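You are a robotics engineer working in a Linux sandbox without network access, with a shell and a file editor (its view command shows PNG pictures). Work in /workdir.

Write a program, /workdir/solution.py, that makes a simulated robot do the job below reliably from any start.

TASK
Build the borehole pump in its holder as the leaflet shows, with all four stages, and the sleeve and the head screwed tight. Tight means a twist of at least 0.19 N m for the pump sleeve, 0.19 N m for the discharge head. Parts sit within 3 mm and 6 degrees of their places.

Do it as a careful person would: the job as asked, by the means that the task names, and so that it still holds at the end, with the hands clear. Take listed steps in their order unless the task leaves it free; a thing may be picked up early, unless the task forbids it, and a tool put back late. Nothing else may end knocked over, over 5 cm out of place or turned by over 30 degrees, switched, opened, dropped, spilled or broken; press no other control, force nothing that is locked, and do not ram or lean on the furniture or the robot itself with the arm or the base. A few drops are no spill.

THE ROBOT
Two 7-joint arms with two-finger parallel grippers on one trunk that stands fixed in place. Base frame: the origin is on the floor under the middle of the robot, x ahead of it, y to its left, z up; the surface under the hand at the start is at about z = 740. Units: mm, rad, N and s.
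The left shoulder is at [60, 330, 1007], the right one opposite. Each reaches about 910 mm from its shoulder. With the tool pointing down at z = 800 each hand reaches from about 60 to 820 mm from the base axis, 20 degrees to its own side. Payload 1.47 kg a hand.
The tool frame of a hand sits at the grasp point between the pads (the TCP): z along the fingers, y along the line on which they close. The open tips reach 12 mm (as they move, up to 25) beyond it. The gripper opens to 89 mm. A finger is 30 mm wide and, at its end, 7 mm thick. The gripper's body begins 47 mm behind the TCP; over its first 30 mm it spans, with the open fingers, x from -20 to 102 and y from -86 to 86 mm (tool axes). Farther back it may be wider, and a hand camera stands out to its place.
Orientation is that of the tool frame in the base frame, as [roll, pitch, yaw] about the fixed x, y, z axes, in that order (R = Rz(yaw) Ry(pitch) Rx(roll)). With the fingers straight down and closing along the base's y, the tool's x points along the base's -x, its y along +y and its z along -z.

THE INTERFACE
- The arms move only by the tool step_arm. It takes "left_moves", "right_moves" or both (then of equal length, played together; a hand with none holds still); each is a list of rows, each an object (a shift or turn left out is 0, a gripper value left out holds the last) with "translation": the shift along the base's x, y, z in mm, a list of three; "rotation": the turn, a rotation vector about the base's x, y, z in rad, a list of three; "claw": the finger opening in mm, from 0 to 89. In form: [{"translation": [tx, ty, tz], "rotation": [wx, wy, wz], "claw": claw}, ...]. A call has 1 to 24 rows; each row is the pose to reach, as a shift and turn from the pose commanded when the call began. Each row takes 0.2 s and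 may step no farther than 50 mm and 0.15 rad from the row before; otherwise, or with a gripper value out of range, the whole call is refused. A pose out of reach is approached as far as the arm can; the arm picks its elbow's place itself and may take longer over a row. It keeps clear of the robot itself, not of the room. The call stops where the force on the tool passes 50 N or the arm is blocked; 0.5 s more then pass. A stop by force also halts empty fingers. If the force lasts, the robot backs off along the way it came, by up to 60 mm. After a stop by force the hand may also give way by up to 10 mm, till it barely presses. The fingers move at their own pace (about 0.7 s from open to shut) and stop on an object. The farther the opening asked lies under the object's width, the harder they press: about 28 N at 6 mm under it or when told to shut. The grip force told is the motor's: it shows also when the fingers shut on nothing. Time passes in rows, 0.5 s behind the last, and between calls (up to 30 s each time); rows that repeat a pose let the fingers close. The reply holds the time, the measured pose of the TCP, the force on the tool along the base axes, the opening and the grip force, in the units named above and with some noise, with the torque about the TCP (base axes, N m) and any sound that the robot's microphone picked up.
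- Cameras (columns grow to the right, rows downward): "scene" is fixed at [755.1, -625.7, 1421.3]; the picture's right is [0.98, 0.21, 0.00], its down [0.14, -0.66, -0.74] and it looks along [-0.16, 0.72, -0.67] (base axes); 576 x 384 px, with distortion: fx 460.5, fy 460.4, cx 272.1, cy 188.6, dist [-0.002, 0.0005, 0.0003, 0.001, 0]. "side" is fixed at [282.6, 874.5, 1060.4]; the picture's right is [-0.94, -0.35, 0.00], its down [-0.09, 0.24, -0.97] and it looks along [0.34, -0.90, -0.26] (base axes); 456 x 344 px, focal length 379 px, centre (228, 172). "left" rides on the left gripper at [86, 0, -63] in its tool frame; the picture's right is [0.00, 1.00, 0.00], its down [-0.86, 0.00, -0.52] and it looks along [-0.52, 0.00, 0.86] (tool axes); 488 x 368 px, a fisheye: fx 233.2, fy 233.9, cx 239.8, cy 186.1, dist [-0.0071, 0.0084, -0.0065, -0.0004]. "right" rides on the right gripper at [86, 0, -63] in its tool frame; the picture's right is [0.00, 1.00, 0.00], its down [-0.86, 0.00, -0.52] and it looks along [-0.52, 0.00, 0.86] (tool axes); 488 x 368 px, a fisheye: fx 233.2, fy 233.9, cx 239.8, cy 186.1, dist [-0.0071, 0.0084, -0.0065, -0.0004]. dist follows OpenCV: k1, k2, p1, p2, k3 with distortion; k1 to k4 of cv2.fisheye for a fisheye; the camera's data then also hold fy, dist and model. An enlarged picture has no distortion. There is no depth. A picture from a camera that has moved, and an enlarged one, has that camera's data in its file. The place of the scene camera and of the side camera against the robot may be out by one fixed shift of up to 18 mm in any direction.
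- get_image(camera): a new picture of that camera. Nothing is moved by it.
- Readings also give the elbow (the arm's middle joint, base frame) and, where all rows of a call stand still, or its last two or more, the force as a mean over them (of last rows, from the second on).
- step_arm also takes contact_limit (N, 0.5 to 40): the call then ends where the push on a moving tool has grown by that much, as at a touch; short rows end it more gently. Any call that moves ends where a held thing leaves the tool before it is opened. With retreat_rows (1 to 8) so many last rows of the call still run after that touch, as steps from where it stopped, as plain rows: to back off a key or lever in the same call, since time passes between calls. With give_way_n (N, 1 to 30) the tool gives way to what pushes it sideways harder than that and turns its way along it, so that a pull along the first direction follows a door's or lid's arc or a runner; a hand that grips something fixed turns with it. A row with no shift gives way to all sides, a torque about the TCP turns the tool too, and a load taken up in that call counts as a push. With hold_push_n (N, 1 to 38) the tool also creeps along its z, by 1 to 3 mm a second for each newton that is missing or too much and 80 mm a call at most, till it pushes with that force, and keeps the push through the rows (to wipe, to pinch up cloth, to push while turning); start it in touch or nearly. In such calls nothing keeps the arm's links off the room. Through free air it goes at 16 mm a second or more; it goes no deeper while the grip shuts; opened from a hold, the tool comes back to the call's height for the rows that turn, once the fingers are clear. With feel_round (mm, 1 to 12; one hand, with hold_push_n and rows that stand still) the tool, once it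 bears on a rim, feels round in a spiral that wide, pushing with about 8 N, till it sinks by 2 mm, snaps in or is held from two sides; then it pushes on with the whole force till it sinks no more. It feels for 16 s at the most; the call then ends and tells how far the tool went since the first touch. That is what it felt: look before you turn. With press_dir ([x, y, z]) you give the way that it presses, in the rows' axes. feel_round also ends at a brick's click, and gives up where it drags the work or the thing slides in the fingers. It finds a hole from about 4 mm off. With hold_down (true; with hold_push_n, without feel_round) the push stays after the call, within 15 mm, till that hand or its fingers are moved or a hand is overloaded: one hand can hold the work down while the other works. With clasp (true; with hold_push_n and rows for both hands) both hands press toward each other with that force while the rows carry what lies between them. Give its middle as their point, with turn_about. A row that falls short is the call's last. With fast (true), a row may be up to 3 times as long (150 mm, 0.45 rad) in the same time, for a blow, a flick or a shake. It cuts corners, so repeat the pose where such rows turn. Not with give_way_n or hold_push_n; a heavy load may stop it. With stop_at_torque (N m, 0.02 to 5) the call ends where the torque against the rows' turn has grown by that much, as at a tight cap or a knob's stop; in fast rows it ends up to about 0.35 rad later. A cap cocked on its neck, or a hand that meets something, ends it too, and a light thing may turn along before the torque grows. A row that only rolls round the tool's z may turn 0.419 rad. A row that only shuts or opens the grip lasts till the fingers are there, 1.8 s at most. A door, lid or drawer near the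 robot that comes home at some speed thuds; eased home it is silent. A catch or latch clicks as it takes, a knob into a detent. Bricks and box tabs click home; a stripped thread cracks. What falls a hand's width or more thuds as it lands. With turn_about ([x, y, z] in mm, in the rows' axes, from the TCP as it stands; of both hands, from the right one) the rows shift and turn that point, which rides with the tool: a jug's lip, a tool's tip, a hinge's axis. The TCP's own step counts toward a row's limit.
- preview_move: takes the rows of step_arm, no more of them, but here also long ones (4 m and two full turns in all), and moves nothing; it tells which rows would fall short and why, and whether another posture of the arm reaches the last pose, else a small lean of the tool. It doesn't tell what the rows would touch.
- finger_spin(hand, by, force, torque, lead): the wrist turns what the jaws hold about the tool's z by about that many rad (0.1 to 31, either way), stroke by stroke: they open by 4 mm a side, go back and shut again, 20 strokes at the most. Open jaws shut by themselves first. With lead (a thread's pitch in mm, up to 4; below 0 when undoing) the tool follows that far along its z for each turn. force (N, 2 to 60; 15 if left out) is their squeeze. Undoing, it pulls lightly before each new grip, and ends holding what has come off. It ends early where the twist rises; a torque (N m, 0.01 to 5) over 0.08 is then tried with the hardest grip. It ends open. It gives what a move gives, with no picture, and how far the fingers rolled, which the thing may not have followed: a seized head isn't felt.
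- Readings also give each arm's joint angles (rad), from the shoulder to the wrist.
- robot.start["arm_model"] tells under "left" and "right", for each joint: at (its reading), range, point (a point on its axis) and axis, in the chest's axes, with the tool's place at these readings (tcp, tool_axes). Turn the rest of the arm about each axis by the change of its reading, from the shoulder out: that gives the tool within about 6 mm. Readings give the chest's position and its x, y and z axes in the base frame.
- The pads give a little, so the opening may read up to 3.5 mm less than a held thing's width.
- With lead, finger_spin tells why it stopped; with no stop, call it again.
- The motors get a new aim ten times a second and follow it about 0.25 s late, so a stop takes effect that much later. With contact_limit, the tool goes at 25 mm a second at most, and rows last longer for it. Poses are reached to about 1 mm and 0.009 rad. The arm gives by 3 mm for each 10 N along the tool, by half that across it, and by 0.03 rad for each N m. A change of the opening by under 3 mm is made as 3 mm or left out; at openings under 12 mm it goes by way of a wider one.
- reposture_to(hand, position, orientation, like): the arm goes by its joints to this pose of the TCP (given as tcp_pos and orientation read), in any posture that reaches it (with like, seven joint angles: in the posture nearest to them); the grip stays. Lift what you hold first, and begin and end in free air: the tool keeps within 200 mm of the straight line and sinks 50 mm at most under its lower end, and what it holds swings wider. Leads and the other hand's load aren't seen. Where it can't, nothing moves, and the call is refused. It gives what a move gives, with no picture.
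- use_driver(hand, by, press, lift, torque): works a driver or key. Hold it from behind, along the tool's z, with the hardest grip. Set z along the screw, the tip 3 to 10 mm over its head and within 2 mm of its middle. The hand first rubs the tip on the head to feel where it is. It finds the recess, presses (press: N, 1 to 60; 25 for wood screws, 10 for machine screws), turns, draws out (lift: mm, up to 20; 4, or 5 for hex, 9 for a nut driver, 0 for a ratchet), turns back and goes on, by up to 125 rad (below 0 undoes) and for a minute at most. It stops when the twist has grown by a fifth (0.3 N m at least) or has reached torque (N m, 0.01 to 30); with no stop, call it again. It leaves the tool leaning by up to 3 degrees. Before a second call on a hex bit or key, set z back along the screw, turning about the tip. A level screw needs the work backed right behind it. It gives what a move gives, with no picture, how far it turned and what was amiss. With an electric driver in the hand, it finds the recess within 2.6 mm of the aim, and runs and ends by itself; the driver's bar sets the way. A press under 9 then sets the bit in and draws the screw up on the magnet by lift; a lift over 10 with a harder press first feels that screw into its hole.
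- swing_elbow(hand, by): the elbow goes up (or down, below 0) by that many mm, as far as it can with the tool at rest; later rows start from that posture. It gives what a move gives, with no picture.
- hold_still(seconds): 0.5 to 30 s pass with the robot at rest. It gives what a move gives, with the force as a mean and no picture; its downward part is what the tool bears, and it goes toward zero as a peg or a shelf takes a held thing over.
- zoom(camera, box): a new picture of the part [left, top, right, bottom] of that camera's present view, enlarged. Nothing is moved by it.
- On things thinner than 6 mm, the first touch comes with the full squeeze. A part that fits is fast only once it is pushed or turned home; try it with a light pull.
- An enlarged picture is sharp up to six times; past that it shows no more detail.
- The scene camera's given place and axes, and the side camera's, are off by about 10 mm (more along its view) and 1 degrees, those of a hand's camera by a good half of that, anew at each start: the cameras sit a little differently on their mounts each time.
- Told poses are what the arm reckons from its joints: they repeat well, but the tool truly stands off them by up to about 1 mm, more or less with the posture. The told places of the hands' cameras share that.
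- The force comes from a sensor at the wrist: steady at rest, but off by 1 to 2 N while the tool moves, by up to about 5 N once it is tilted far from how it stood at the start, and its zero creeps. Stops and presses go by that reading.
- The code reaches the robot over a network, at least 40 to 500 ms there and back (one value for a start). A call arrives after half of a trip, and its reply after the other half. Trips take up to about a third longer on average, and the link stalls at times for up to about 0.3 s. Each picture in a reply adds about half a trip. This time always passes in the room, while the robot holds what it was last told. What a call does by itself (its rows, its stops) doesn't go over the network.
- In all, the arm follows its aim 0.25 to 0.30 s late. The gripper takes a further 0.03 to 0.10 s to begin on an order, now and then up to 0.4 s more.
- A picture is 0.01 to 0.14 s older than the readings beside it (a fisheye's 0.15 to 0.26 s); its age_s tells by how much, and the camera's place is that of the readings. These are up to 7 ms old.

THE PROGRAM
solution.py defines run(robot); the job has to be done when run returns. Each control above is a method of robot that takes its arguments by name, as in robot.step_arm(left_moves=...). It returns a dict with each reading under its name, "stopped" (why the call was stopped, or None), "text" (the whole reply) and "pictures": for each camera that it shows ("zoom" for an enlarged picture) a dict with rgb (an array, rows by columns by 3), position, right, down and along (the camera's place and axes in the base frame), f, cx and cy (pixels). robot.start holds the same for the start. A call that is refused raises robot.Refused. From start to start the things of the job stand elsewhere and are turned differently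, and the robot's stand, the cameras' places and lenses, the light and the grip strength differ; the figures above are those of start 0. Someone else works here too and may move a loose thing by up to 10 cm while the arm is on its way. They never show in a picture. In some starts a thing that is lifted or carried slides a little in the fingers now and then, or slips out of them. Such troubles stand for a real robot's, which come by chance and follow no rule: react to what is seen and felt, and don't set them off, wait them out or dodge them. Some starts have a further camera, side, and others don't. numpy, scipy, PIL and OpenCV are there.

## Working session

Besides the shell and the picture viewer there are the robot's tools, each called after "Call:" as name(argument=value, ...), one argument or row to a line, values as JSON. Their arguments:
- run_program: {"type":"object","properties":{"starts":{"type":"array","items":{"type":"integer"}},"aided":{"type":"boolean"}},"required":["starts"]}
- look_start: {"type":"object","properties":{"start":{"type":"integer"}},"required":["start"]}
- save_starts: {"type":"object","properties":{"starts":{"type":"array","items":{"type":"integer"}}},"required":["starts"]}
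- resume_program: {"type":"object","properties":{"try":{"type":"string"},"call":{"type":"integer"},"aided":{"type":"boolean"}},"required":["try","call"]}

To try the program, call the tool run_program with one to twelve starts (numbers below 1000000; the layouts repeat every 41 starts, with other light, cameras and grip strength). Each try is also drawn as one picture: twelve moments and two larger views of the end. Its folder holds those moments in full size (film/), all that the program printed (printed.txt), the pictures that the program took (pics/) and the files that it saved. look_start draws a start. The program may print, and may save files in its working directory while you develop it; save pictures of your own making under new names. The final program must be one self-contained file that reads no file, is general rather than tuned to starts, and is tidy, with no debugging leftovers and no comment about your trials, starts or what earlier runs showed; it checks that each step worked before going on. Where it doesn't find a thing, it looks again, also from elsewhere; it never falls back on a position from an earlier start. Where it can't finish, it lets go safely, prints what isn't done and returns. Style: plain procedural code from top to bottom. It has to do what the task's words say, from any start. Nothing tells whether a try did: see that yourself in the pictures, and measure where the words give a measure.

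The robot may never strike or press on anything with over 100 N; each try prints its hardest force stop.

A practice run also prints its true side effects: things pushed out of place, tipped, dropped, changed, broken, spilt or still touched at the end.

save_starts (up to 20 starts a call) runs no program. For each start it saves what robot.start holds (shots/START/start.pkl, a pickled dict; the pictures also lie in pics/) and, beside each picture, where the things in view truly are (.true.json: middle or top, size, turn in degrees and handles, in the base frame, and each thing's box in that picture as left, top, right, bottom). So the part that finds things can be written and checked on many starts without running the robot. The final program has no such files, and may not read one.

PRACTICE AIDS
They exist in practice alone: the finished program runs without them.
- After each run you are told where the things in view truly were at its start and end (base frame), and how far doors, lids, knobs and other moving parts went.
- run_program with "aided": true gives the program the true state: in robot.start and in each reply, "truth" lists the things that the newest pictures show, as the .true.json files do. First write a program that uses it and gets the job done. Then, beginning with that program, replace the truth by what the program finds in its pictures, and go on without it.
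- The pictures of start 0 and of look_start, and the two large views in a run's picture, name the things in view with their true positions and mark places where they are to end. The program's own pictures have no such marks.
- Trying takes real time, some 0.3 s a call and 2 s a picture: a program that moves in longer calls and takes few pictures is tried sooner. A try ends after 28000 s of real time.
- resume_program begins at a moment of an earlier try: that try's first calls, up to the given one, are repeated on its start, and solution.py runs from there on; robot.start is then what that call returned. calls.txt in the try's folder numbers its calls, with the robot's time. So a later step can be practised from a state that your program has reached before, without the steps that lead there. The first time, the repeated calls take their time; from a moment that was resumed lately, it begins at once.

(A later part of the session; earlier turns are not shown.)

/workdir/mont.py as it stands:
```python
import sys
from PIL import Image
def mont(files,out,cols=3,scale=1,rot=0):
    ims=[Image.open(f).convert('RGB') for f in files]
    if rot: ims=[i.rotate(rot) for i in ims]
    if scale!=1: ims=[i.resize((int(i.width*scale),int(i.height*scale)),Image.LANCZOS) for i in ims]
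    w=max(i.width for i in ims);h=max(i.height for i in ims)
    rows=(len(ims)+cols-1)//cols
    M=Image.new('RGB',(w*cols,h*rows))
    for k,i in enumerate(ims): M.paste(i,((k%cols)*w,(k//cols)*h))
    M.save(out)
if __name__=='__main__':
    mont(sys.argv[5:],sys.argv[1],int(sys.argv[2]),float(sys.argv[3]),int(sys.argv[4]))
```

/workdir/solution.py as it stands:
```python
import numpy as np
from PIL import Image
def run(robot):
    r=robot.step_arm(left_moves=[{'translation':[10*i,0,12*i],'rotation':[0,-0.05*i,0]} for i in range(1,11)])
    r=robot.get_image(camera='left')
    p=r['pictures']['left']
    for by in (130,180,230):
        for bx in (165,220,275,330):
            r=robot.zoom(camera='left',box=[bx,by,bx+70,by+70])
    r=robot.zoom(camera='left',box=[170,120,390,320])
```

View /workdir/tmp/a.png

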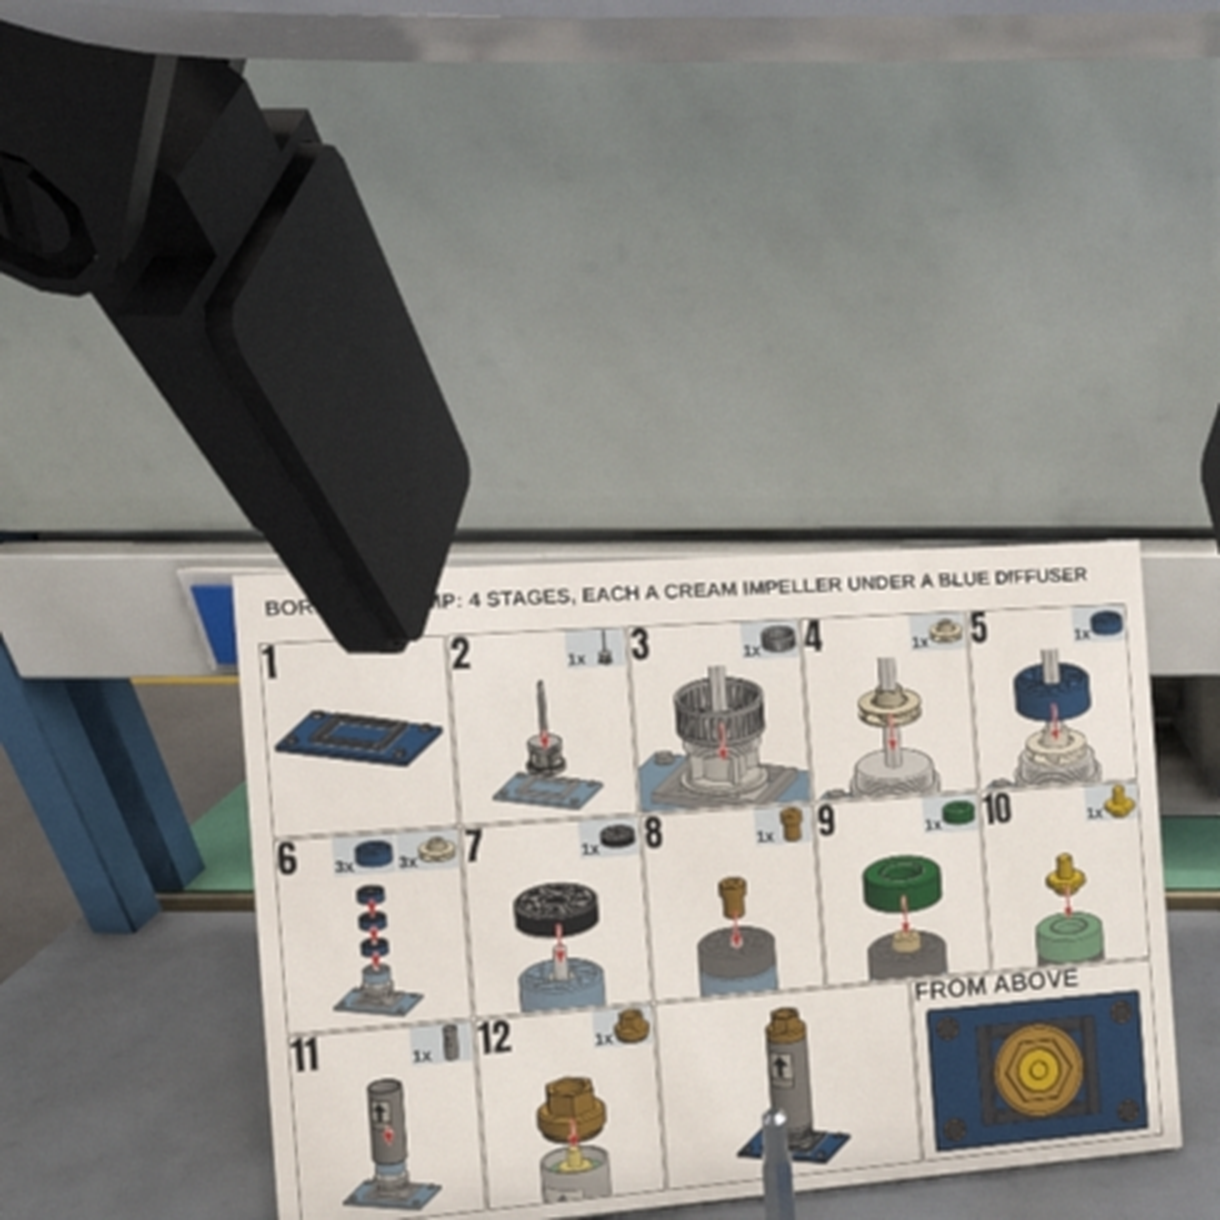

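View /workdir/tmp/c.png

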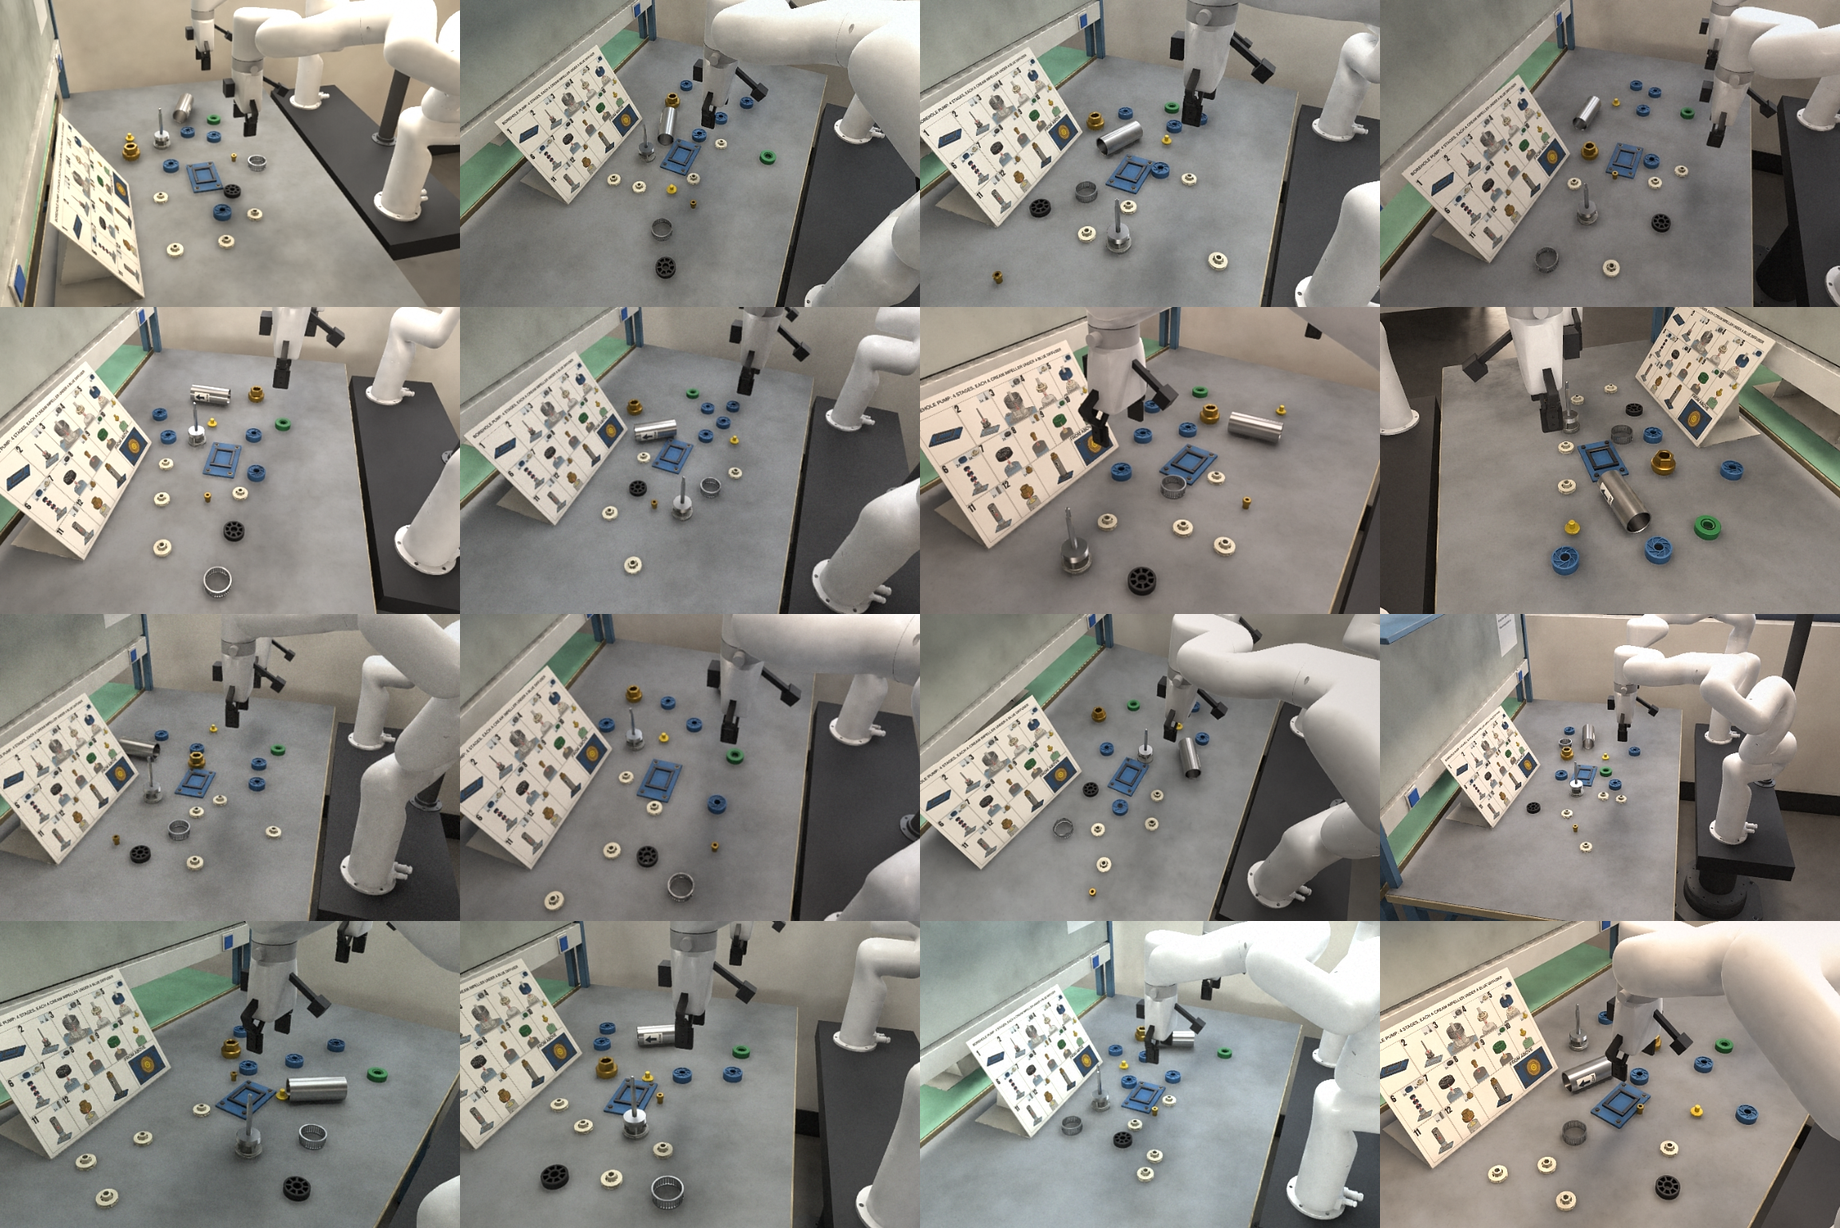

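```bash
cd /workdir; cat > stats.py <<'E'
import json,glob,pickle,numpy as np
from collections import defaultdict
def truth(s):
    T={}
    for f in glob.glob(f'shots/{s}/pics/*.true.json'):
        for t in json.load(open(f))['things']:
            T[(t['name'],tuple(t['centre']))]=t
    return list(T.values())
if __name__=='__main__':
  D=defaultdict(list)
  for s in range(41):
    T=truth(s)
    d=pickle.load(open(f'shots/{s}/start.pkl','rb'))
    P=np.array([t['centre'][:2] for t in T]); 
    dd=np.linalg.norm(P[:,None]-P[None],axis=2)+np.eye(len(P))*1e3
    sl=[t for t in T if t['name']=='pump sleeve']
    print(s,len(T),'mind',dd.min().round(),list(d['pictures']),d['left_tcp_pos'],d['right_tcp_pos'],[(x['centre'],x['yaw'],x['tilt']) for x in sl], d['chest position'],d['pictures']['left']['f'],d['pictures']['left']['rgb'].shape)
    for t in T: D[t['name']].append(t['centre']+[t['tilt'],t['foot_top_z'][0]]+t['size'])
  for k,v in D.items():
    v=np.array(v); print(k,len(v),v.min(0),v.max(0))
E
python3 stats.py
```

```text
0 16 mind 73.0 ['scene', 'right', 'left', 'side'] [476.7, 241.9, 988.1] [425.5, -181.9, 1016.9] [([871.0, -116.0, 769.0], 19.0, 90)] [0.0, 0.0, 1007.1] 233.2 (368, 488, 3)
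1 16 mind 78.0 ['scene', 'right', 'left', 'side'] [491.4, 210.1, 1001.3] [505.4, -244.2, 988.0] [([564.0, -333.0, 769.0], 157.0, 90)] [0.0, 0.3, 1007.0] 233.2 (368, 488, 3)
2 16 mind 80.0 ['scene', 'right', 'left', 'side'] [450.7, 104.8, 1038.4] [408.9, -216.9, 1063.7] [([662.0, -62.0, 769.0], 17.0, 90)] [0.0, 0.1, 1006.9] 233.2 (368, 488, 3)
3 16 mind 78.0 ['scene', 'right', 'left', 'side'] [373.9, 272.5, 1087.5] [450.6, -105.8, 978.9] [([656.0, 23.0, 769.0], -27.0, 90)] [0.0, -0.0, 1006.9] 233.2 (368, 488, 3)
4 16 mind 86.0 ['scene', 'right', 'left', 'side'] [439.8, 144.5, 985.7] [474.5, -217.6, 979.8] [([857.0, -86.0, 769.0], -6.0, 90)] [0.0, -0.1, 1007.0] 233.2 (368, 488, 3)
5 16 mind 86.0 ['scene', 'right', 'left', 'side'] [429.4, 172.2, 1067.7] [377.2, -105.6, 1066.5] [([678.0, -172.0, 769.0], 85.0, 90)] [-0.0, 0.0, 1007.0] 233.2 (368, 488, 3)
6 16 mind 77.0 ['scene', 'right', 'left', 'side'] [379.0, 98.9, 1076.0] [422.6, -189.1, 1045.1] [([663.0, 14.0, 769.0], 124.0, 90)] [-0.0, -0.0, 1006.9] 233.2 (368, 488, 3)
7 16 mind 90.0 ['scene', 'right', 'left', 'side'] [586.3, 229.6, 980.2] [394.7, -241.3, 1058.0] [([487.0, -236.0, 769.0], -84.0, 90)] [0.1, -0.0, 1006.9] 233.2 (368, 488, 3)
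8 16 mind 78.0 ['scene', 'right', 'left', 'side'] [554.0, 180.4, 979.6] [422.1, -188.8, 1019.7] [([561.0, -190.0, 769.0], -175.0, 90)] [-0.1, -0.1, 1007.0] 233.2 (368, 488, 3)
9 16 mind 84.0 ['scene', 'right', 'left', 'side'] [408.9, 216.7, 1064.8] [431.0, -168.5, 1005.0] [([813.0, -35.0, 769.0], -97.0, 90)] [0.1, -0.0, 1007.1] 233.2 (368, 488, 3)
10 16 mind 88.0 ['scene', 'right', 'left', 'side'] [378.4, 100.1, 1066.7] [420.1, -192.9, 1077.3] [([453.0, -400.0, 769.0], -136.0, 90)] [-0.0, -0.0, 1006.9] 233.2 (368, 488, 3)
11 16 mind 82.0 ['scene', 'right', 'left', 'side'] [427.8, 176.1, 1051.8] [428.9, -176.1, 1047.1] [([408.0, 34.0, 769.0], -152.0, 90)] [0.1, 0.1, 1007.0] 233.2 (368, 488, 3)
12 16 mind 71.0 ['scene', 'right', 'left', 'side'] [438.6, 244.4, 1057.8] [445.1, -126.8, 1042.2] [([656.0, -198.0, 769.0], -171.0, 90)] [0.0, -0.0, 1007.0] 233.2 (368, 488, 3)
13 16 mind 62.0 ['scene', 'right', 'left', 'side'] [454.9, 85.7, 995.3] [474.4, -317.7, 1052.2] [([439.0, -127.0, 769.0], -52.0, 90)] [-0.0, -0.0, 1007.0] 233.2 (368, 488, 3)
14 16 mind 88.0 ['scene', 'right', 'left', 'side'] [456.3, 232.0, 1000.9] [426.0, -181.3, 1021.1] [([636.0, -162.0, 769.0], 113.0, 90)] [0.1, -0.1, 1006.9] 233.2 (368, 488, 3)
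15 16 mind 66.0 ['scene', 'right', 'left', 'side'] [479.7, 241.6, 990.6] [450.2, -107.1, 1017.6] [([593.0, -211.0, 769.0], -71.0, 90)] [0.0, -0.1, 1007.0] 233.2 (368, 488, 3)
16 16 mind 99.0 ['scene', 'right', 'left', 'side'] [485.5, 122.9, 989.0] [385.8, -343.2, 1073.5] [([690.0, 8.0, 769.0], 158.0, 90)] [0.1, -0.2, 1006.9] 233.2 (368, 488, 3)
17 16 mind 101.0 ['scene', 'right', 'left', 'side'] [376.6, 108.2, 1086.5] [419.5, -197.9, 1015.4] [([741.0, 111.0, 769.0], -110.0, 90)] [-0.1, 0.1, 1007.0] 233.2 (368, 488, 3)
18 16 mind 81.0 ['scene', 'right', 'left', 'side'] [496.0, 110.8, 1020.2] [406.1, -222.2, 1069.9] [([739.0, -80.0, 769.0], 76.0, 90)] [0.0, 0.0, 1007.1] 233.2 (368, 488, 3)
19 16 mind 89.0 ['scene', 'right', 'left', 'side'] [422.3, 189.1, 1060.1] [428.8, -174.9, 1002.1] [([452.0, 30.0, 769.0], -164.0, 90)] [0.0, 0.0, 1006.9] 233.2 (368, 488, 3)
20 16 mind 81.0 ['scene', 'right', 'left', 'side'] [482.2, 443.7, 1035.0] [381.0, -89.8, 1078.1] [([753.0, 78.0, 769.0], 88.0, 90)] [-0.0, -0.1, 1006.9] 233.2 (368, 488, 3)
21 16 mind 56.0 ['scene', 'right', 'left', 'side'] [444.5, 128.2, 1048.1] [489.0, -261.0, 1016.8] [([773.0, -198.0, 769.0], -107.0, 90)] [-0.2, 0.2, 1007.1] 233.2 (368, 488, 3)
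22 16 mind 82.0 ['scene', 'right', 'left', 'side'] [431.1, 168.5, 1060.2] [387.5, -252.4, 1048.5] [([711.0, -154.0, 769.0], 113.0, 90)] [-0.0, -0.1, 1007.1] 233.2 (368, 488, 3)
23 16 mind 86.0 ['scene', 'right', 'left', 'side'] [360.3, 153.2, 1083.0] [424.4, -262.3, 1014.4] [([357.0, -79.0, 769.0], 4.0, 90)] [0.1, 0.1, 1007.1] 233.2 (368, 488, 3)
24 16 mind 72.0 ['scene', 'right', 'left', 'side'] [490.2, 99.5, 1015.9] [409.5, -215.9, 1025.2] [([712.0, -118.0, 769.0], 151.0, 90)] [0.1, -0.0, 1007.0] 233.2 (368, 488, 3)
25 16 mind 66.0 ['scene', 'right', 'left', 'side'] [461.5, 185.4, 1075.4] [396.9, -237.7, 1053.6] [([832.0, -107.0, 769.0], 163.0, 90)] [-0.0, -0.2, 1006.9] 233.2 (368, 488, 3)
26 16 mind 89.0 ['scene', 'right', 'left', 'side'] [448.0, 290.8, 1030.8] [443.8, -130.8, 1063.5] [([754.0, 67.0, 769.0], -41.0, 90)] [-0.2, -0.0, 1006.9] 233.2 (368, 488, 3)
27 16 mind 71.0 ['scene', 'right', 'left', 'side'] [434.1, 160.5, 1050.5] [431.9, -166.2, 1043.3] [([620.0, 251.0, 769.0], -26.0, 90)] [-0.1, 0.1, 1007.0] 233.2 (368, 488, 3)
28 16 mind 77.0 ['scene', 'right', 'left', 'side'] [427.6, 178.5, 1007.3] [414.9, -205.1, 1014.3] [([785.0, -93.0, 769.0], -65.0, 90)] [0.1, 0.1, 1007.0] 233.2 (368, 488, 3)
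29 16 mind 78.0 ['scene', 'right', 'left', 'side'] [495.5, 100.4, 998.1] [425.8, -303.8, 1060.2] [([693.0, -276.0, 769.0], 19.0, 90)] [0.2, 0.0, 1007.0] 233.2 (368, 488, 3)
30 16 mind 70.0 ['scene', 'right', 'left', 'side'] [438.4, 148.6, 1027.8] [422.7, -188.3, 1052.3] [([776.0, -117.0, 769.0], 151.0, 90)] [-0.1, 0.3, 1007.0] 233.2 (368, 488, 3)
31 16 mind 69.0 ['scene', 'right', 'left', 'side'] [413.9, 206.6, 1045.4] [444.5, -250.5, 1000.0] [([711.0, -135.0, 769.0], 177.0, 90)] [-0.1, -0.0, 1006.9] 233.2 (368, 488, 3)
32 16 mind 69.0 ['scene', 'right', 'left', 'side'] [445.7, 124.0, 1010.1] [419.0, -196.4, 1049.0] [([405.0, -289.0, 769.0], -3.0, 90)] [0.1, 0.1, 1007.0] 233.2 (368, 488, 3)
33 16 mind 86.0 ['scene', 'right', 'left', 'side'] [464.0, 264.9, 983.7] [420.0, -195.4, 1030.9] [([780.0, -115.0, 769.0], 27.0, 90)] [0.0, 0.2, 1007.0] 233.2 (368, 488, 3)
34 16 mind 88.0 ['scene', 'right', 'left', 'side'] [380.3, 92.9, 1068.1] [479.5, -237.9, 999.0] [([754.0, -146.0, 769.0], -6.0, 90)] [0.0, -0.1, 1007.1] 233.2 (368, 488, 3)
35 16 mind 87.0 ['scene', 'right', 'left', 'side'] [451.9, 100.3, 1010.4] [381.7, -261.2, 1087.3] [([753.0, -199.0, 769.0], 155.0, 90)] [-0.2, -0.1, 1006.9] 233.2 (368, 488, 3)
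36 16 mind 85.0 ['scene', 'right', 'left', 'side'] [418.8, 195.9, 1034.6] [481.8, -230.3, 1007.4] [([441.0, -334.0, 769.0], -42.0, 90)] [-0.0, 0.0, 1007.1] 233.2 (368, 488, 3)
37 16 mind 71.0 ['scene', 'right', 'left', 'side'] [439.0, 145.4, 986.6] [433.3, -163.4, 1064.6] [([610.0, -127.0, 769.0], -82.0, 90)] [0.0, 0.1, 1007.0] 233.2 (368, 488, 3)
38 16 mind 59.0 ['scene', 'right', 'left', 'side'] [445.1, 127.2, 1015.9] [435.5, -324.5, 1019.7] [([694.0, -239.0, 769.0], 88.0, 90)] [0.1, 0.1, 1007.1] 233.2 (368, 488, 3)
39 16 mind 91.0 ['scene', 'right', 'left', 'side'] [387.4, 253.4, 1087.6] [432.7, -163.0, 1039.2] [([529.0, 7.0, 769.0], -73.0, 90)] [0.1, 0.2, 1007.1] 233.2 (368, 488, 3)
40 16 mind 89.0 ['scene', 'right', 'left', 'side'] [411.4, 211.7, 1060.3] [432.3, -165.3, 1072.9] [([764.0, -52.0, 769.0], 118.0, 90)] [0.0, 0.1, 1007.1] 233.2 (368, 488, 3)
inlet body 41 [ 334. -157.  813.    0.  740.   58.   58.  146.] [878. 365. 813.   0. 740.  58.  58. 146.]
inlet screen 41 [ 344. -143.  752.    0.  740.   58.   58.   24.] [766. 511. 752.   0. 740.  58.  58.  24.]
stage impeller 164 [282. -98. 749.   0. 740.  40.  40.  19.] [790. 550. 749.   0. 740.  40.  40.  19.]
stage diffuser 164 [ 302. -444.  750.    0.  740.   51.   48.   20.] [883. 304. 750.   0. 740.  51.  48.  20.]
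bearing spider 41 [323.  54. 748.   0. 740.  51.  48.  16.] [760. 520. 748.   0. 740.  51.  48.  16.]
flanged shaft bush 41 [366. -75. 752.   0. 740.  18.  18.  24.] [802. 566. 752.   0. 740.  18.  18.  24.]
valve seat 41 [ 307. -378.  749.    0.  740.   51.   48.   18.] [756.  47. 749.   0. 740.  51.  48.  18.]
valve poppet 41 [ 399. -393.  754.    0.  739.   30.   30.   28.] [891. 168. 754.   3. 740.  30.  30.  28.]
pump sleeve 41 [ 357. -400.  769.   90.  740.   58.   58.  136.] [871. 251. 769.  90. 740.  58.  58. 136.]
discharge head 41 [ 347. -406.  762.    0.  740.   58.   58.   44.] [878. 191. 762.   0. 740.  58.  58.  44.]
```

```bash
cd /workdir; cat > cam.py <<'E'
import numpy as np, cv2, json
from PIL import Image
def project(p,P):
    P=np.asarray(P,float)
    d=P-np.asarray(p['position'])
    x=d@np.asarray(p['right']);y=d@np.asarray(p['down']);z=d@np.asarray(p['along'])
    f=p['f'];fy=p.get('fy',f)
    if p.get('model')=='fisheye':
        r=np.hypot(x,y);th=np.arctan2(r,z);k=p['dist']
        t2=th*th
        td=th*(1+t2*(k[0]+t2*(k[1]+t2*(k[2]+t2*k[3]))))
        s=td/np.maximum(r,1e-9)
        return np.stack([p['cx']+f*x*s,p['cy']+fy*y*s],-1)
    z=np.maximum(z,1e-6)
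    x=x/z;y=y/z
    return np.stack([p['cx']+f*x,p['cy']+fy*y],-1)
def load(f):
    p=json.load(open(f.replace('.png','.json')));p['rgb']=np.array(Image.open(f).convert('RGB'));return p
def topdown(p,z,x0,x1,y0,y1,s):
    X,Y=np.meshgrid(np.arange(x1,x0,-s),np.arange(y1,y0,-s),indexing='ij')
    uv=project(p,np.stack([X,Y,np.full_like(X,z,dtype=float)],-1)).astype(np.float32)
    return cv2.remap(p['rgb'],uv[...,0],uv[...,1],cv2.INTER_CUBIC)
E
cat > t1.py <<'E'
from cam import *
from stats import truth
ims=[]
for s in range(41):
    L=topdown(load(f'shots/{s}/pics/000_left.png'),745,220,1000,-520,640,2.5)
    R=topdown(load(f'shots/{s}/pics/000_right.png'),745,220,1000,-520,640,2.5)
    k=int(640/2.5)
    I=np.concatenate([L[:,:k],R[:,k:]],1).copy()
    for t in truth(s):
        c=t['centre'];cv2.circle(I,(int((640-c[1])/2.5),int((1000-c[0])/2.5)),2,(255,0,0),-1)
    cv2.putText(I,str(s),(5,20),0,0.7,(255,255,0),2)
    ims.append(I)
ims+= [ims[0]*0]*7
for j in range(3):
    Image.fromarray(np.concatenate([np.concatenate(ims[j*16+r*4:j*16+r*4+4],1) for r in range(4)],0)).save(f'tmp/l{j}.png')
E
python3 t1.py
```

```text
(no output)
```

View /workdir/tmp/l0.png

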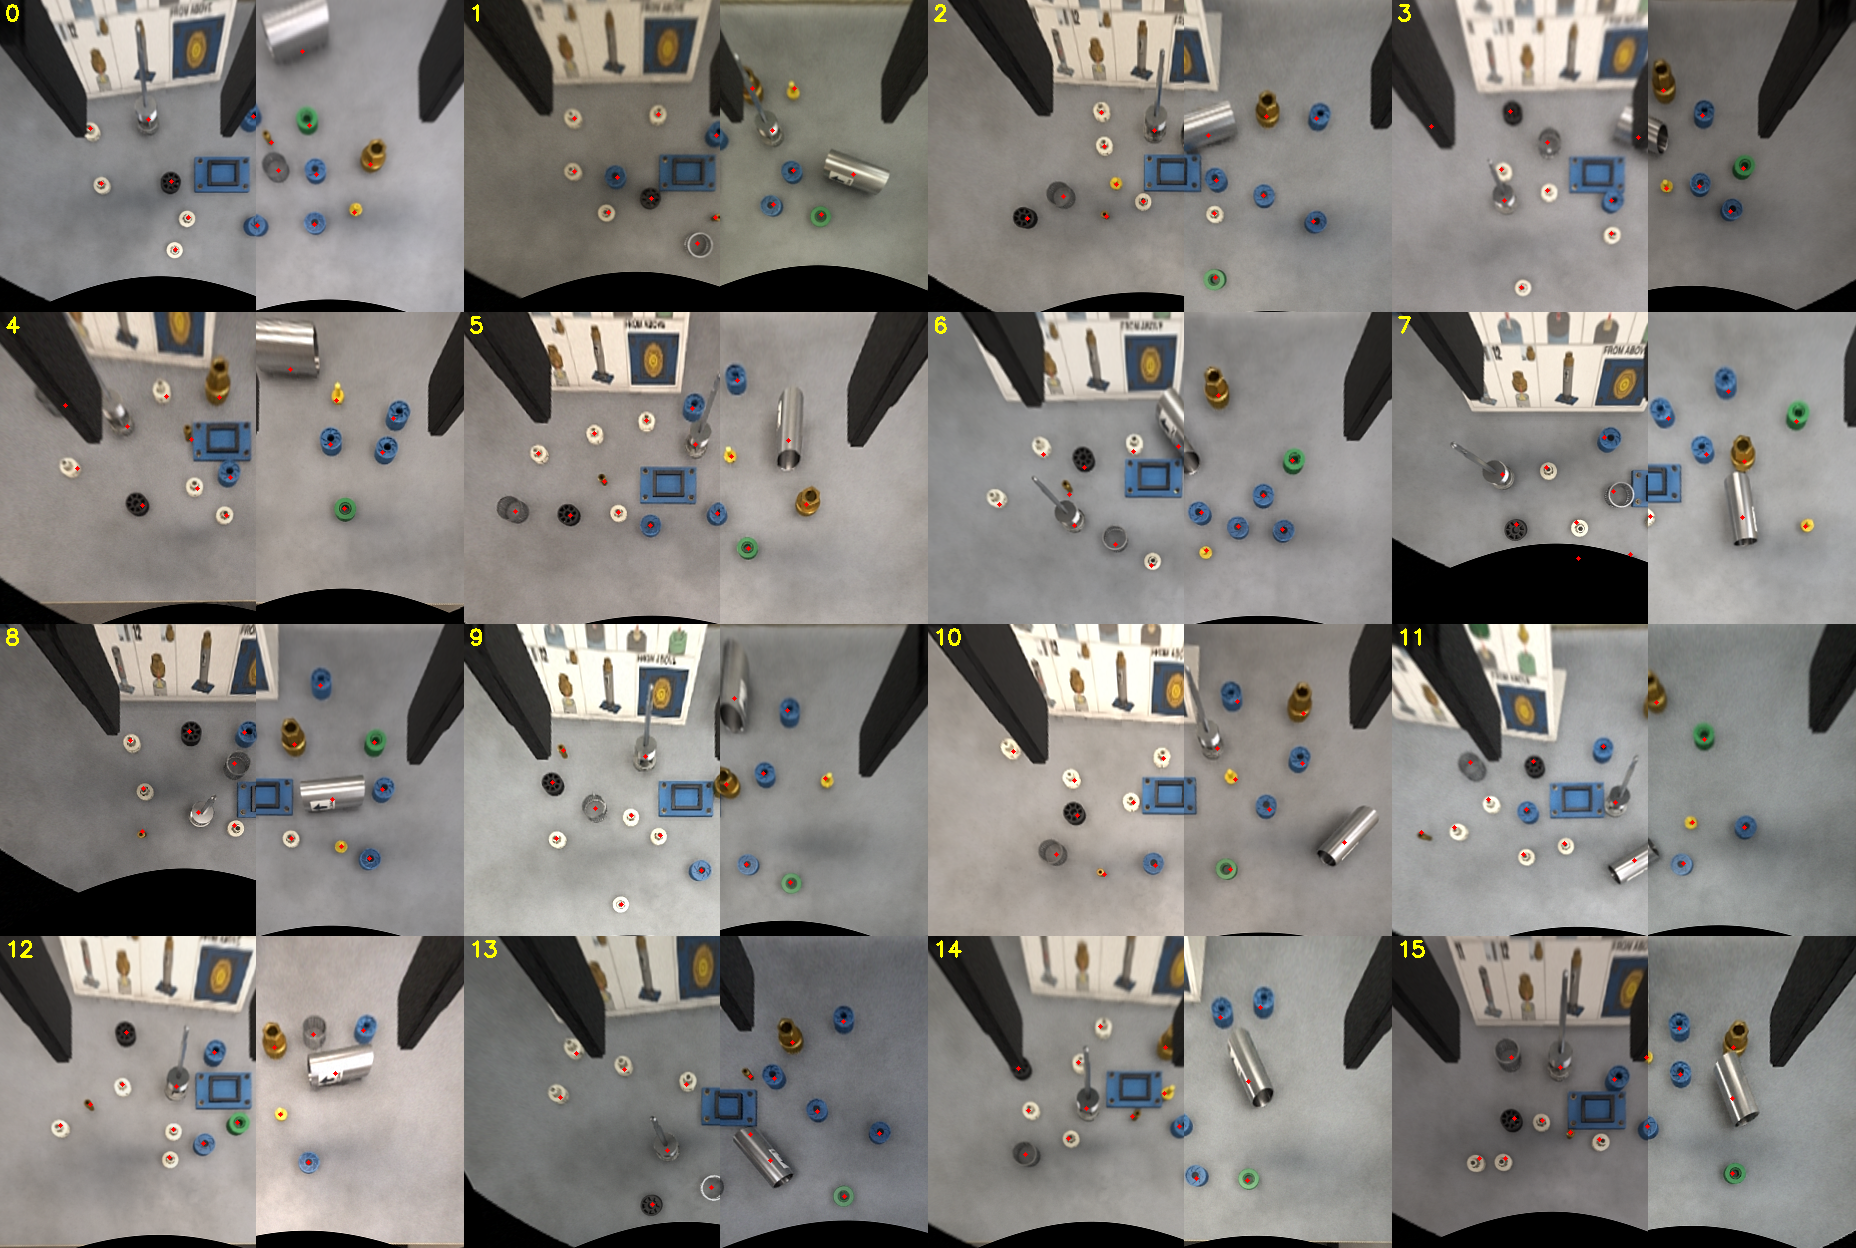

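View /workdir/tmp/l1.png

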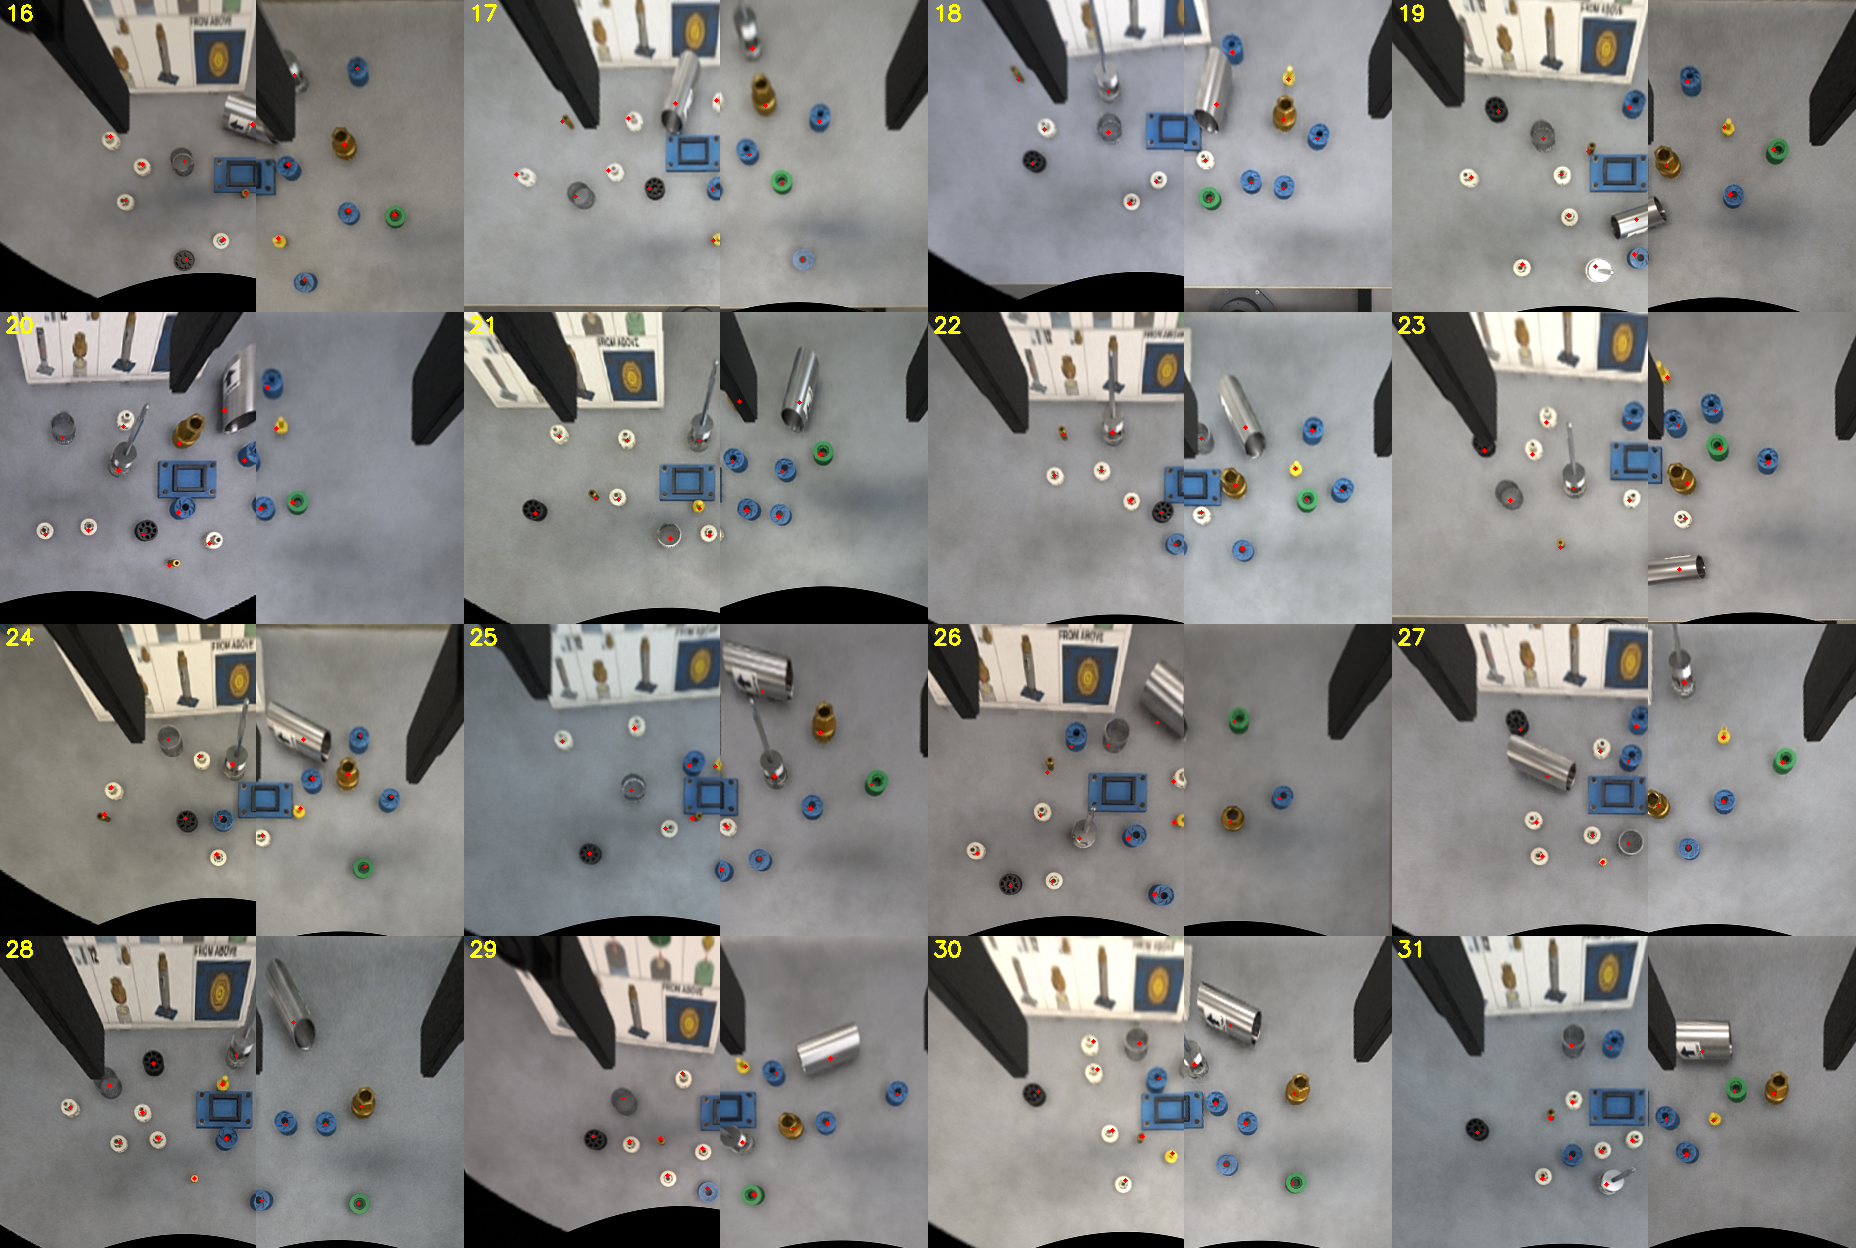

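```bash
cd /workdir; cat > lib0.py <<'E'
import numpy as np, cv2, time
from scipy.spatial.transform import Rotation as Rot
DOWN=np.array([[-1.,0,0],[0,1,0],[0,0,-1]])
class S: pass
def rz(a): return Rot.from_rotvec([0,0,a]).as_matrix()
def ry(a): return Rot.from_rotvec([0,a,0]).as_matrix()
def rx(a): return Rot.from_rotvec([a,0,0]).as_matrix()
def init(robot):
    S.robot=robot;S.r=robot.start
def call(name,**k):
    r=getattr(S.robot,name)(**k)
    if 'left_tcp_pos' in r: S.r=r
    return r
def pose(h): return np.array(S.r[h+'_tcp_pos']),Rot.from_euler('xyz',S.r[h+'_orientation']).as_matrix()
def show(h,tag=''):
    r=S.r
    print(tag,'t',r['clock'],'p',r[h+'_tcp_pos'],'o',r[h+'_orientation'],'F',r[h+'_wrist_force'],'M',r[h+'_moment'],'w',r[h+'_grip_width'],r[h+'_gripper_force'],'stop',r['stopped'])
def extra(r):
    return [l for l in r['text'].split('\n') if not l.startswith(('left_','right_','chest','clock'))]
def goto(h,p=None,R=None,claw=None,step=45,hold=0,**k):
    p0,R0=pose(h)
    p=p0 if p is None else np.array(p,float); R=R0 if R is None else R
    d=p-p0;w=Rot.from_matrix(R@R0.T).as_rotvec()
    n=int(max(1,np.ceil(np.linalg.norm(d)/step),np.ceil(np.linalg.norm(w)/0.14)))
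    done=0
    while done<n:
        m=min(24-hold,n-done)
        rows=[{'translation':(d*i/n).tolist(),'rotation':(w*i/n).tolist()} for i in range(1,m+1)]
        done+=m
        if done==n: rows+=[dict(rows[-1]) for _ in range(hold)]
        if claw is not None:
            for x in rows:x['claw']=claw
        r=call('step_arm',**{h+'_moves':rows},**k)
        if r['stopped']: break
    return r
def grip(h,w,n=1):
    return call('step_arm',**{h+'_moves':[{'claw':w}]*n})
def campose(h):
    p,R=pose(h)
    s,c=0.5186,0.855
    return dict(position=p+R@[86,0,-63],right=R@[0,1,0],down=R@[-c,0,-s],along=R@[-s,0,c],f=233.2,fy=233.9,cx=239.8,cy=186.1,dist=[-0.0071,0.0084,-0.0065,-0.0004],model='fisheye')
def project(p,P):
    P=np.asarray(P,float)
    d=P-np.asarray(p['position'])
    x=d@np.asarray(p['right']);y=d@np.asarray(p['down']);z=d@np.asarray(p['along'])
    f=p['f'];fy=p.get('fy',f)
    if p.get('model')=='fisheye':
        r=np.hypot(x,y);th=np.arctan2(r,z);k=p['dist']
        t2=th*th
        td=th*(1+t2*(k[0]+t2*(k[1]+t2*(k[2]+t2*k[3]))))
        s=td/np.maximum(r,1e-9)
        return np.stack([p['cx']+f*x*s,p['cy']+fy*y*s],-1)
    z=np.maximum(z,1e-6)
    return np.stack([p['cx']+f*x/z,p['cy']+fy*y/z],-1)
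def zoom_at(h,P,rad):
    c=campose(h) if h in('left','right') else S.robot.start['pictures'][h]
    uv=project(c,P);d=np.linalg.norm(np.array(P)-c['position']);r=c['f']*rad/d
    H,W=(368,488) if h in('left','right') else c['rgb'].shape[:2]
    box=[int(max(0,uv[0]-r)),int(max(0,uv[1]-r)),int(min(W,uv[0]+r)),int(min(H,uv[1]+r))]
    return call('zoom',camera=h,box=box)['pictures']['zoom']
E
cat > e.py <<'E'
def run(robot):
    init(robot)
    t0=time.time()
    L={'imp':(456,169,750),'spider':(547,211,750),'holder':(565,85,745)}
    for k,P in L.items():
        P=np.array(P,float)
        rad=80 if k=='holder' else 35
        goto('left',P+[86,0,170],DOWN,hold=1);show('left')
        zoom_at('left',P,rad)
        goto('left',P+[-30,0,170],DOWN,hold=1)
        goto('left',P+[-30,0,60],DOWN,hold=1)
        zoom_at('left',P,rad)
        goto('left',P+[-30,0,170],DOWN,hold=1)
    P=np.array([701,270,740.])
    goto('left',P+[-30,0,200],DOWN,hold=1)
    goto('left',P+[70,0,220],DOWN,hold=1)
    zoom_at('left',P+[0,0,80],35)
    goto('left',P+[-130,0,200],DOWN,hold=1)
    goto('left',P+[-130,0,100],ry(-0.7)@DOWN,hold=1);show('left')
    zoom_at('left',P+[0,0,25],45)
    zoom_at('left',P+[0,0,120],35)
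    zoom_at('left',P+[0,0,73],90)
    goto('left',P+[-130,0,250],DOWN,hold=1)
    goto('left',[450,350,1000],DOWN,hold=1)
    L={'dif':(438,-147,750),'poppet':(470,-245,754),'head':(588,-287,762),'seat':(686,-134,749),'screen':(574,-56,752),'bush':(645,-38,752)}
    for k,P in L.items():
        P=np.array(P,float)
        rad=40
        goto('right',P+[86,0,130],DOWN,hold=1);show('right')
        zoom_at('right',P,rad)
        goto('right',P+[-60,0,130],DOWN,hold=1)
        goto('right',P+[-60,0,45],DOWN,hold=1)
        zoom_at('right',P,rad)
        goto('right',P+[-60,0,130],DOWN,hold=1)
    P=np.array([871,-116,769.])
    goto('right',P+[-30,0,130],DOWN,hold=1);show('right')
    zoom_at('right',P,90)
    goto('right',P+[-30,-30,130],rz(1.2)@DOWN,hold=1);show('right')
    zoom_at('right',P,90)
    goto('right',P+[-30,50,130],rz(-1.2)@DOWN,hold=1);show('right')
    zoom_at('right',P,90)
    print(time.time()-t0)
E
cat lib0.py e.py > solution.py
```

```text
(no output)
```

Call:
run_program(
  starts=[0],
  aided=true,
)

```text
start 0: the program ran to its end; ended at 87 s after 70 calls; force stops 0; side effects: none; picture: runs/006_start0/film.png
truly, at the start (base frame, mm): inlet body middle [701.0, 270.0, 813.0], turned 64.0 degrees; inlet screen middle [574.0, -56.0, 752.0], turned 141.0 degrees; stage impeller middle [376.0, 201.0, 749.0], turned 68.0 degrees; stage diffuser middle [437.0, -4.0, 750.0], turned 56.0 degrees; stage impeller middle [456.0, 169.0, 749.0], turned 44.0 degrees; stage diffuser middle [564.0, -151.0, 750.0], turned 159.0 degrees; stage impeller middle [542.0, 386.0, 749.0], turned -54.0 degrees; stage diffuser middle [438.0, -147.0, 750.0], turned -41.0 degrees; stage impeller middle [680.0, 414.0, 749.0], turned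 -106.0 degrees; stage diffuser middle [708.0, 6.0, 750.0], turned -106.0 degrees; bearing spider middle [547.0, 211.0, 748.0], turned 155.0 degrees; flanged shaft bush middle [645.0, -38.0, 752.0], turned -169.0 degrees; valve seat middle [686.0, -134.0, 749.0], turned 7.0 degrees; valve poppet middle [470.0, -245.0, 754.0], turned 154.0 degrees; pump sleeve middle [871.0, -116.0, 769.0], turned 19.0 degrees; discharge head middle [588.0, -287.0, 762.0], turned -83.0 degrees
truly, at the end (base frame, mm): inlet body middle [701.0, 270.0, 813.0], turned 64.0 degrees; inlet screen middle [574.0, -56.0, 752.0], turned 141.0 degrees; stage impeller middle [376.0, 201.0, 749.0], turned 68.0 degrees; stage diffuser middle [437.0, -4.0, 750.0], turned 56.0 degrees; stage impeller middle [456.0, 169.0, 749.0], turned 44.0 degrees; stage diffuser middle [564.0, -151.0, 750.0], turned 159.0 degrees; stage impeller middle [542.0, 386.0, 749.0], turned -54.0 degrees; stage diffuser middle [438.0, -147.0, 750.0], turned -41.0 degrees; stage impeller middle [680.0, 414.0, 749.0], turned -106.0 degrees; stage diffuser middle [708.0, 6.0, 750.0], turned -106.0 degrees; bearing spider middle [547.0, 211.0, 748.0], turned 155.0 degrees; flanged shaft bush middle [645.0, -38.0, 752.0], turned -169.0 degrees; valve seat middle [686.0, -134.0, 749.0], turned 7.0 degrees; valve poppet middle [470.0, -245.0, 754.0], turned 154.0 degrees; pump sleeve middle [871.0, -116.0, 769.0], turned 19.0 degrees; discharge head middle [588.0, -287.0, 762.0], turned -83.0 degrees
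 t 1.5 p [542.3, 169.2, 920.6] o [3.14, 0.002, -3.141] F [-0.1, 0.0, 0.3] M [0.0, -0.02, 0.01] w 88.8 0.1 stop None
 t 9.2 p [633.1, 210.7, 919.7] o [3.142, 0.0, 3.141] F [-0.2, 0.2, 0.5] M [-0.02, -0.04, 0.01] w 88.8 0.1 stop None
 t 17.0 p [650.9, 85.2, 914.0] o [3.138, 0.002, -3.14] F [-0.1, -0.1, 0.1] M [0.02, -0.02, 0.0] w 88.8 0.0 stop None
 t 31.1 p [570.8, 270.4, 839.9] o [3.138, 0.695, 3.136] F [-0.3, -0.6, -0.6] M [0.0, -0.1, 0.08] w 88.8 0.0 stop None
 t 38.2 p [524.3, -147.4, 879.6] o [3.141, -0.002, -3.141] F [-0.4, -0.2, 0.0] M [0.01, -0.06, 0.0] w 88.8 0.0 stop None
 t 45.9 p [556.4, -244.3, 883.9] o [-3.138, -0.003, -3.14] F [0.0, 0.0, 0.2] M [-0.01, -0.01, 0.0] w 88.8 0.1 stop None
 t 53.5 p [673.9, -286.8, 891.6] o [-3.14, -0.001, 3.141] F [-0.3, 0.1, 0.0] M [-0.02, -0.05, 0.0] w 88.8 0.1 stop None
 t 61.7 p [749.5, -147.5, 880.1] o [-3.14, 0.0, -3.142] F [-0.5, 0.0, 0.5] M [0.0, -0.07, -0.01] w 88.8 0.0 stop None
 t 68.7 p [659.7, -55.9, 881.0] o [-3.14, -0.002, -3.14] F [-0.1, -0.1, 0.2] M [0.0, -0.02, -0.01] w 88.8 0.1 stop None
 t 76.2 p [711.2, -39.9, 880.6] o [3.141, -0.002, 3.14] F [-0.1, -0.1, -0.3] M [0.01, -0.02, 0.0] w 88.8 0.0 stop None
 t 83.6 p [725.8, -81.3, 891.1] o [3.142, -0.004, -3.142] F [0.0, 0.0, 0.0] M [-0.01, 0.0, 0.0] w 88.8 0.1 stop None
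 t 85.1 p [726.9, -82.0, 891.3] o [-3.142, 0.0, -3.124] F [0.0, 0.0, 0.0] M [-0.01, -0.01, 0.0] w 88.8 0.0 stop None
 t 86.4 p [727.2, -83.1, 890.9] o [3.141, 0.0, -3.133] F [0.0, -0.2, 0.1] M [0.03, 0.0, 0.0] w 88.8 0.1 stop None
50.71307349205017
```

```bash
cd /workdir; d=$(ls -d runs/* | tail -1); python3 mont.py tmp/a.png 4 1 180 $(ls $d/pics/*zoom.png | head -12);python3 mont.py tmp/b.png 4 1 180 $(ls $d/pics/*zoom.png | tail -n +13); ls $d/pics/*zoom.png | xargs -n1 basename | tr '\n' ' '
```

```text
002_zoom.png 006_zoom.png 009_zoom.png 013_zoom.png 017_zoom.png 020_zoom.png 025_zoom.png 029_zoom.png 030_zoom.png 031_zoom.png 036_zoom.png 040_zoom.png 044_zoom.png 047_zoom.png 051_zoom.png 055_zoom.png 058_zoom.png 062_zoom.png 065_zoom.png 069_zoom.png 073_zoom.png 076_zoom.png 080_zoom.png 082_zoom.png 084_zoom.png 
```

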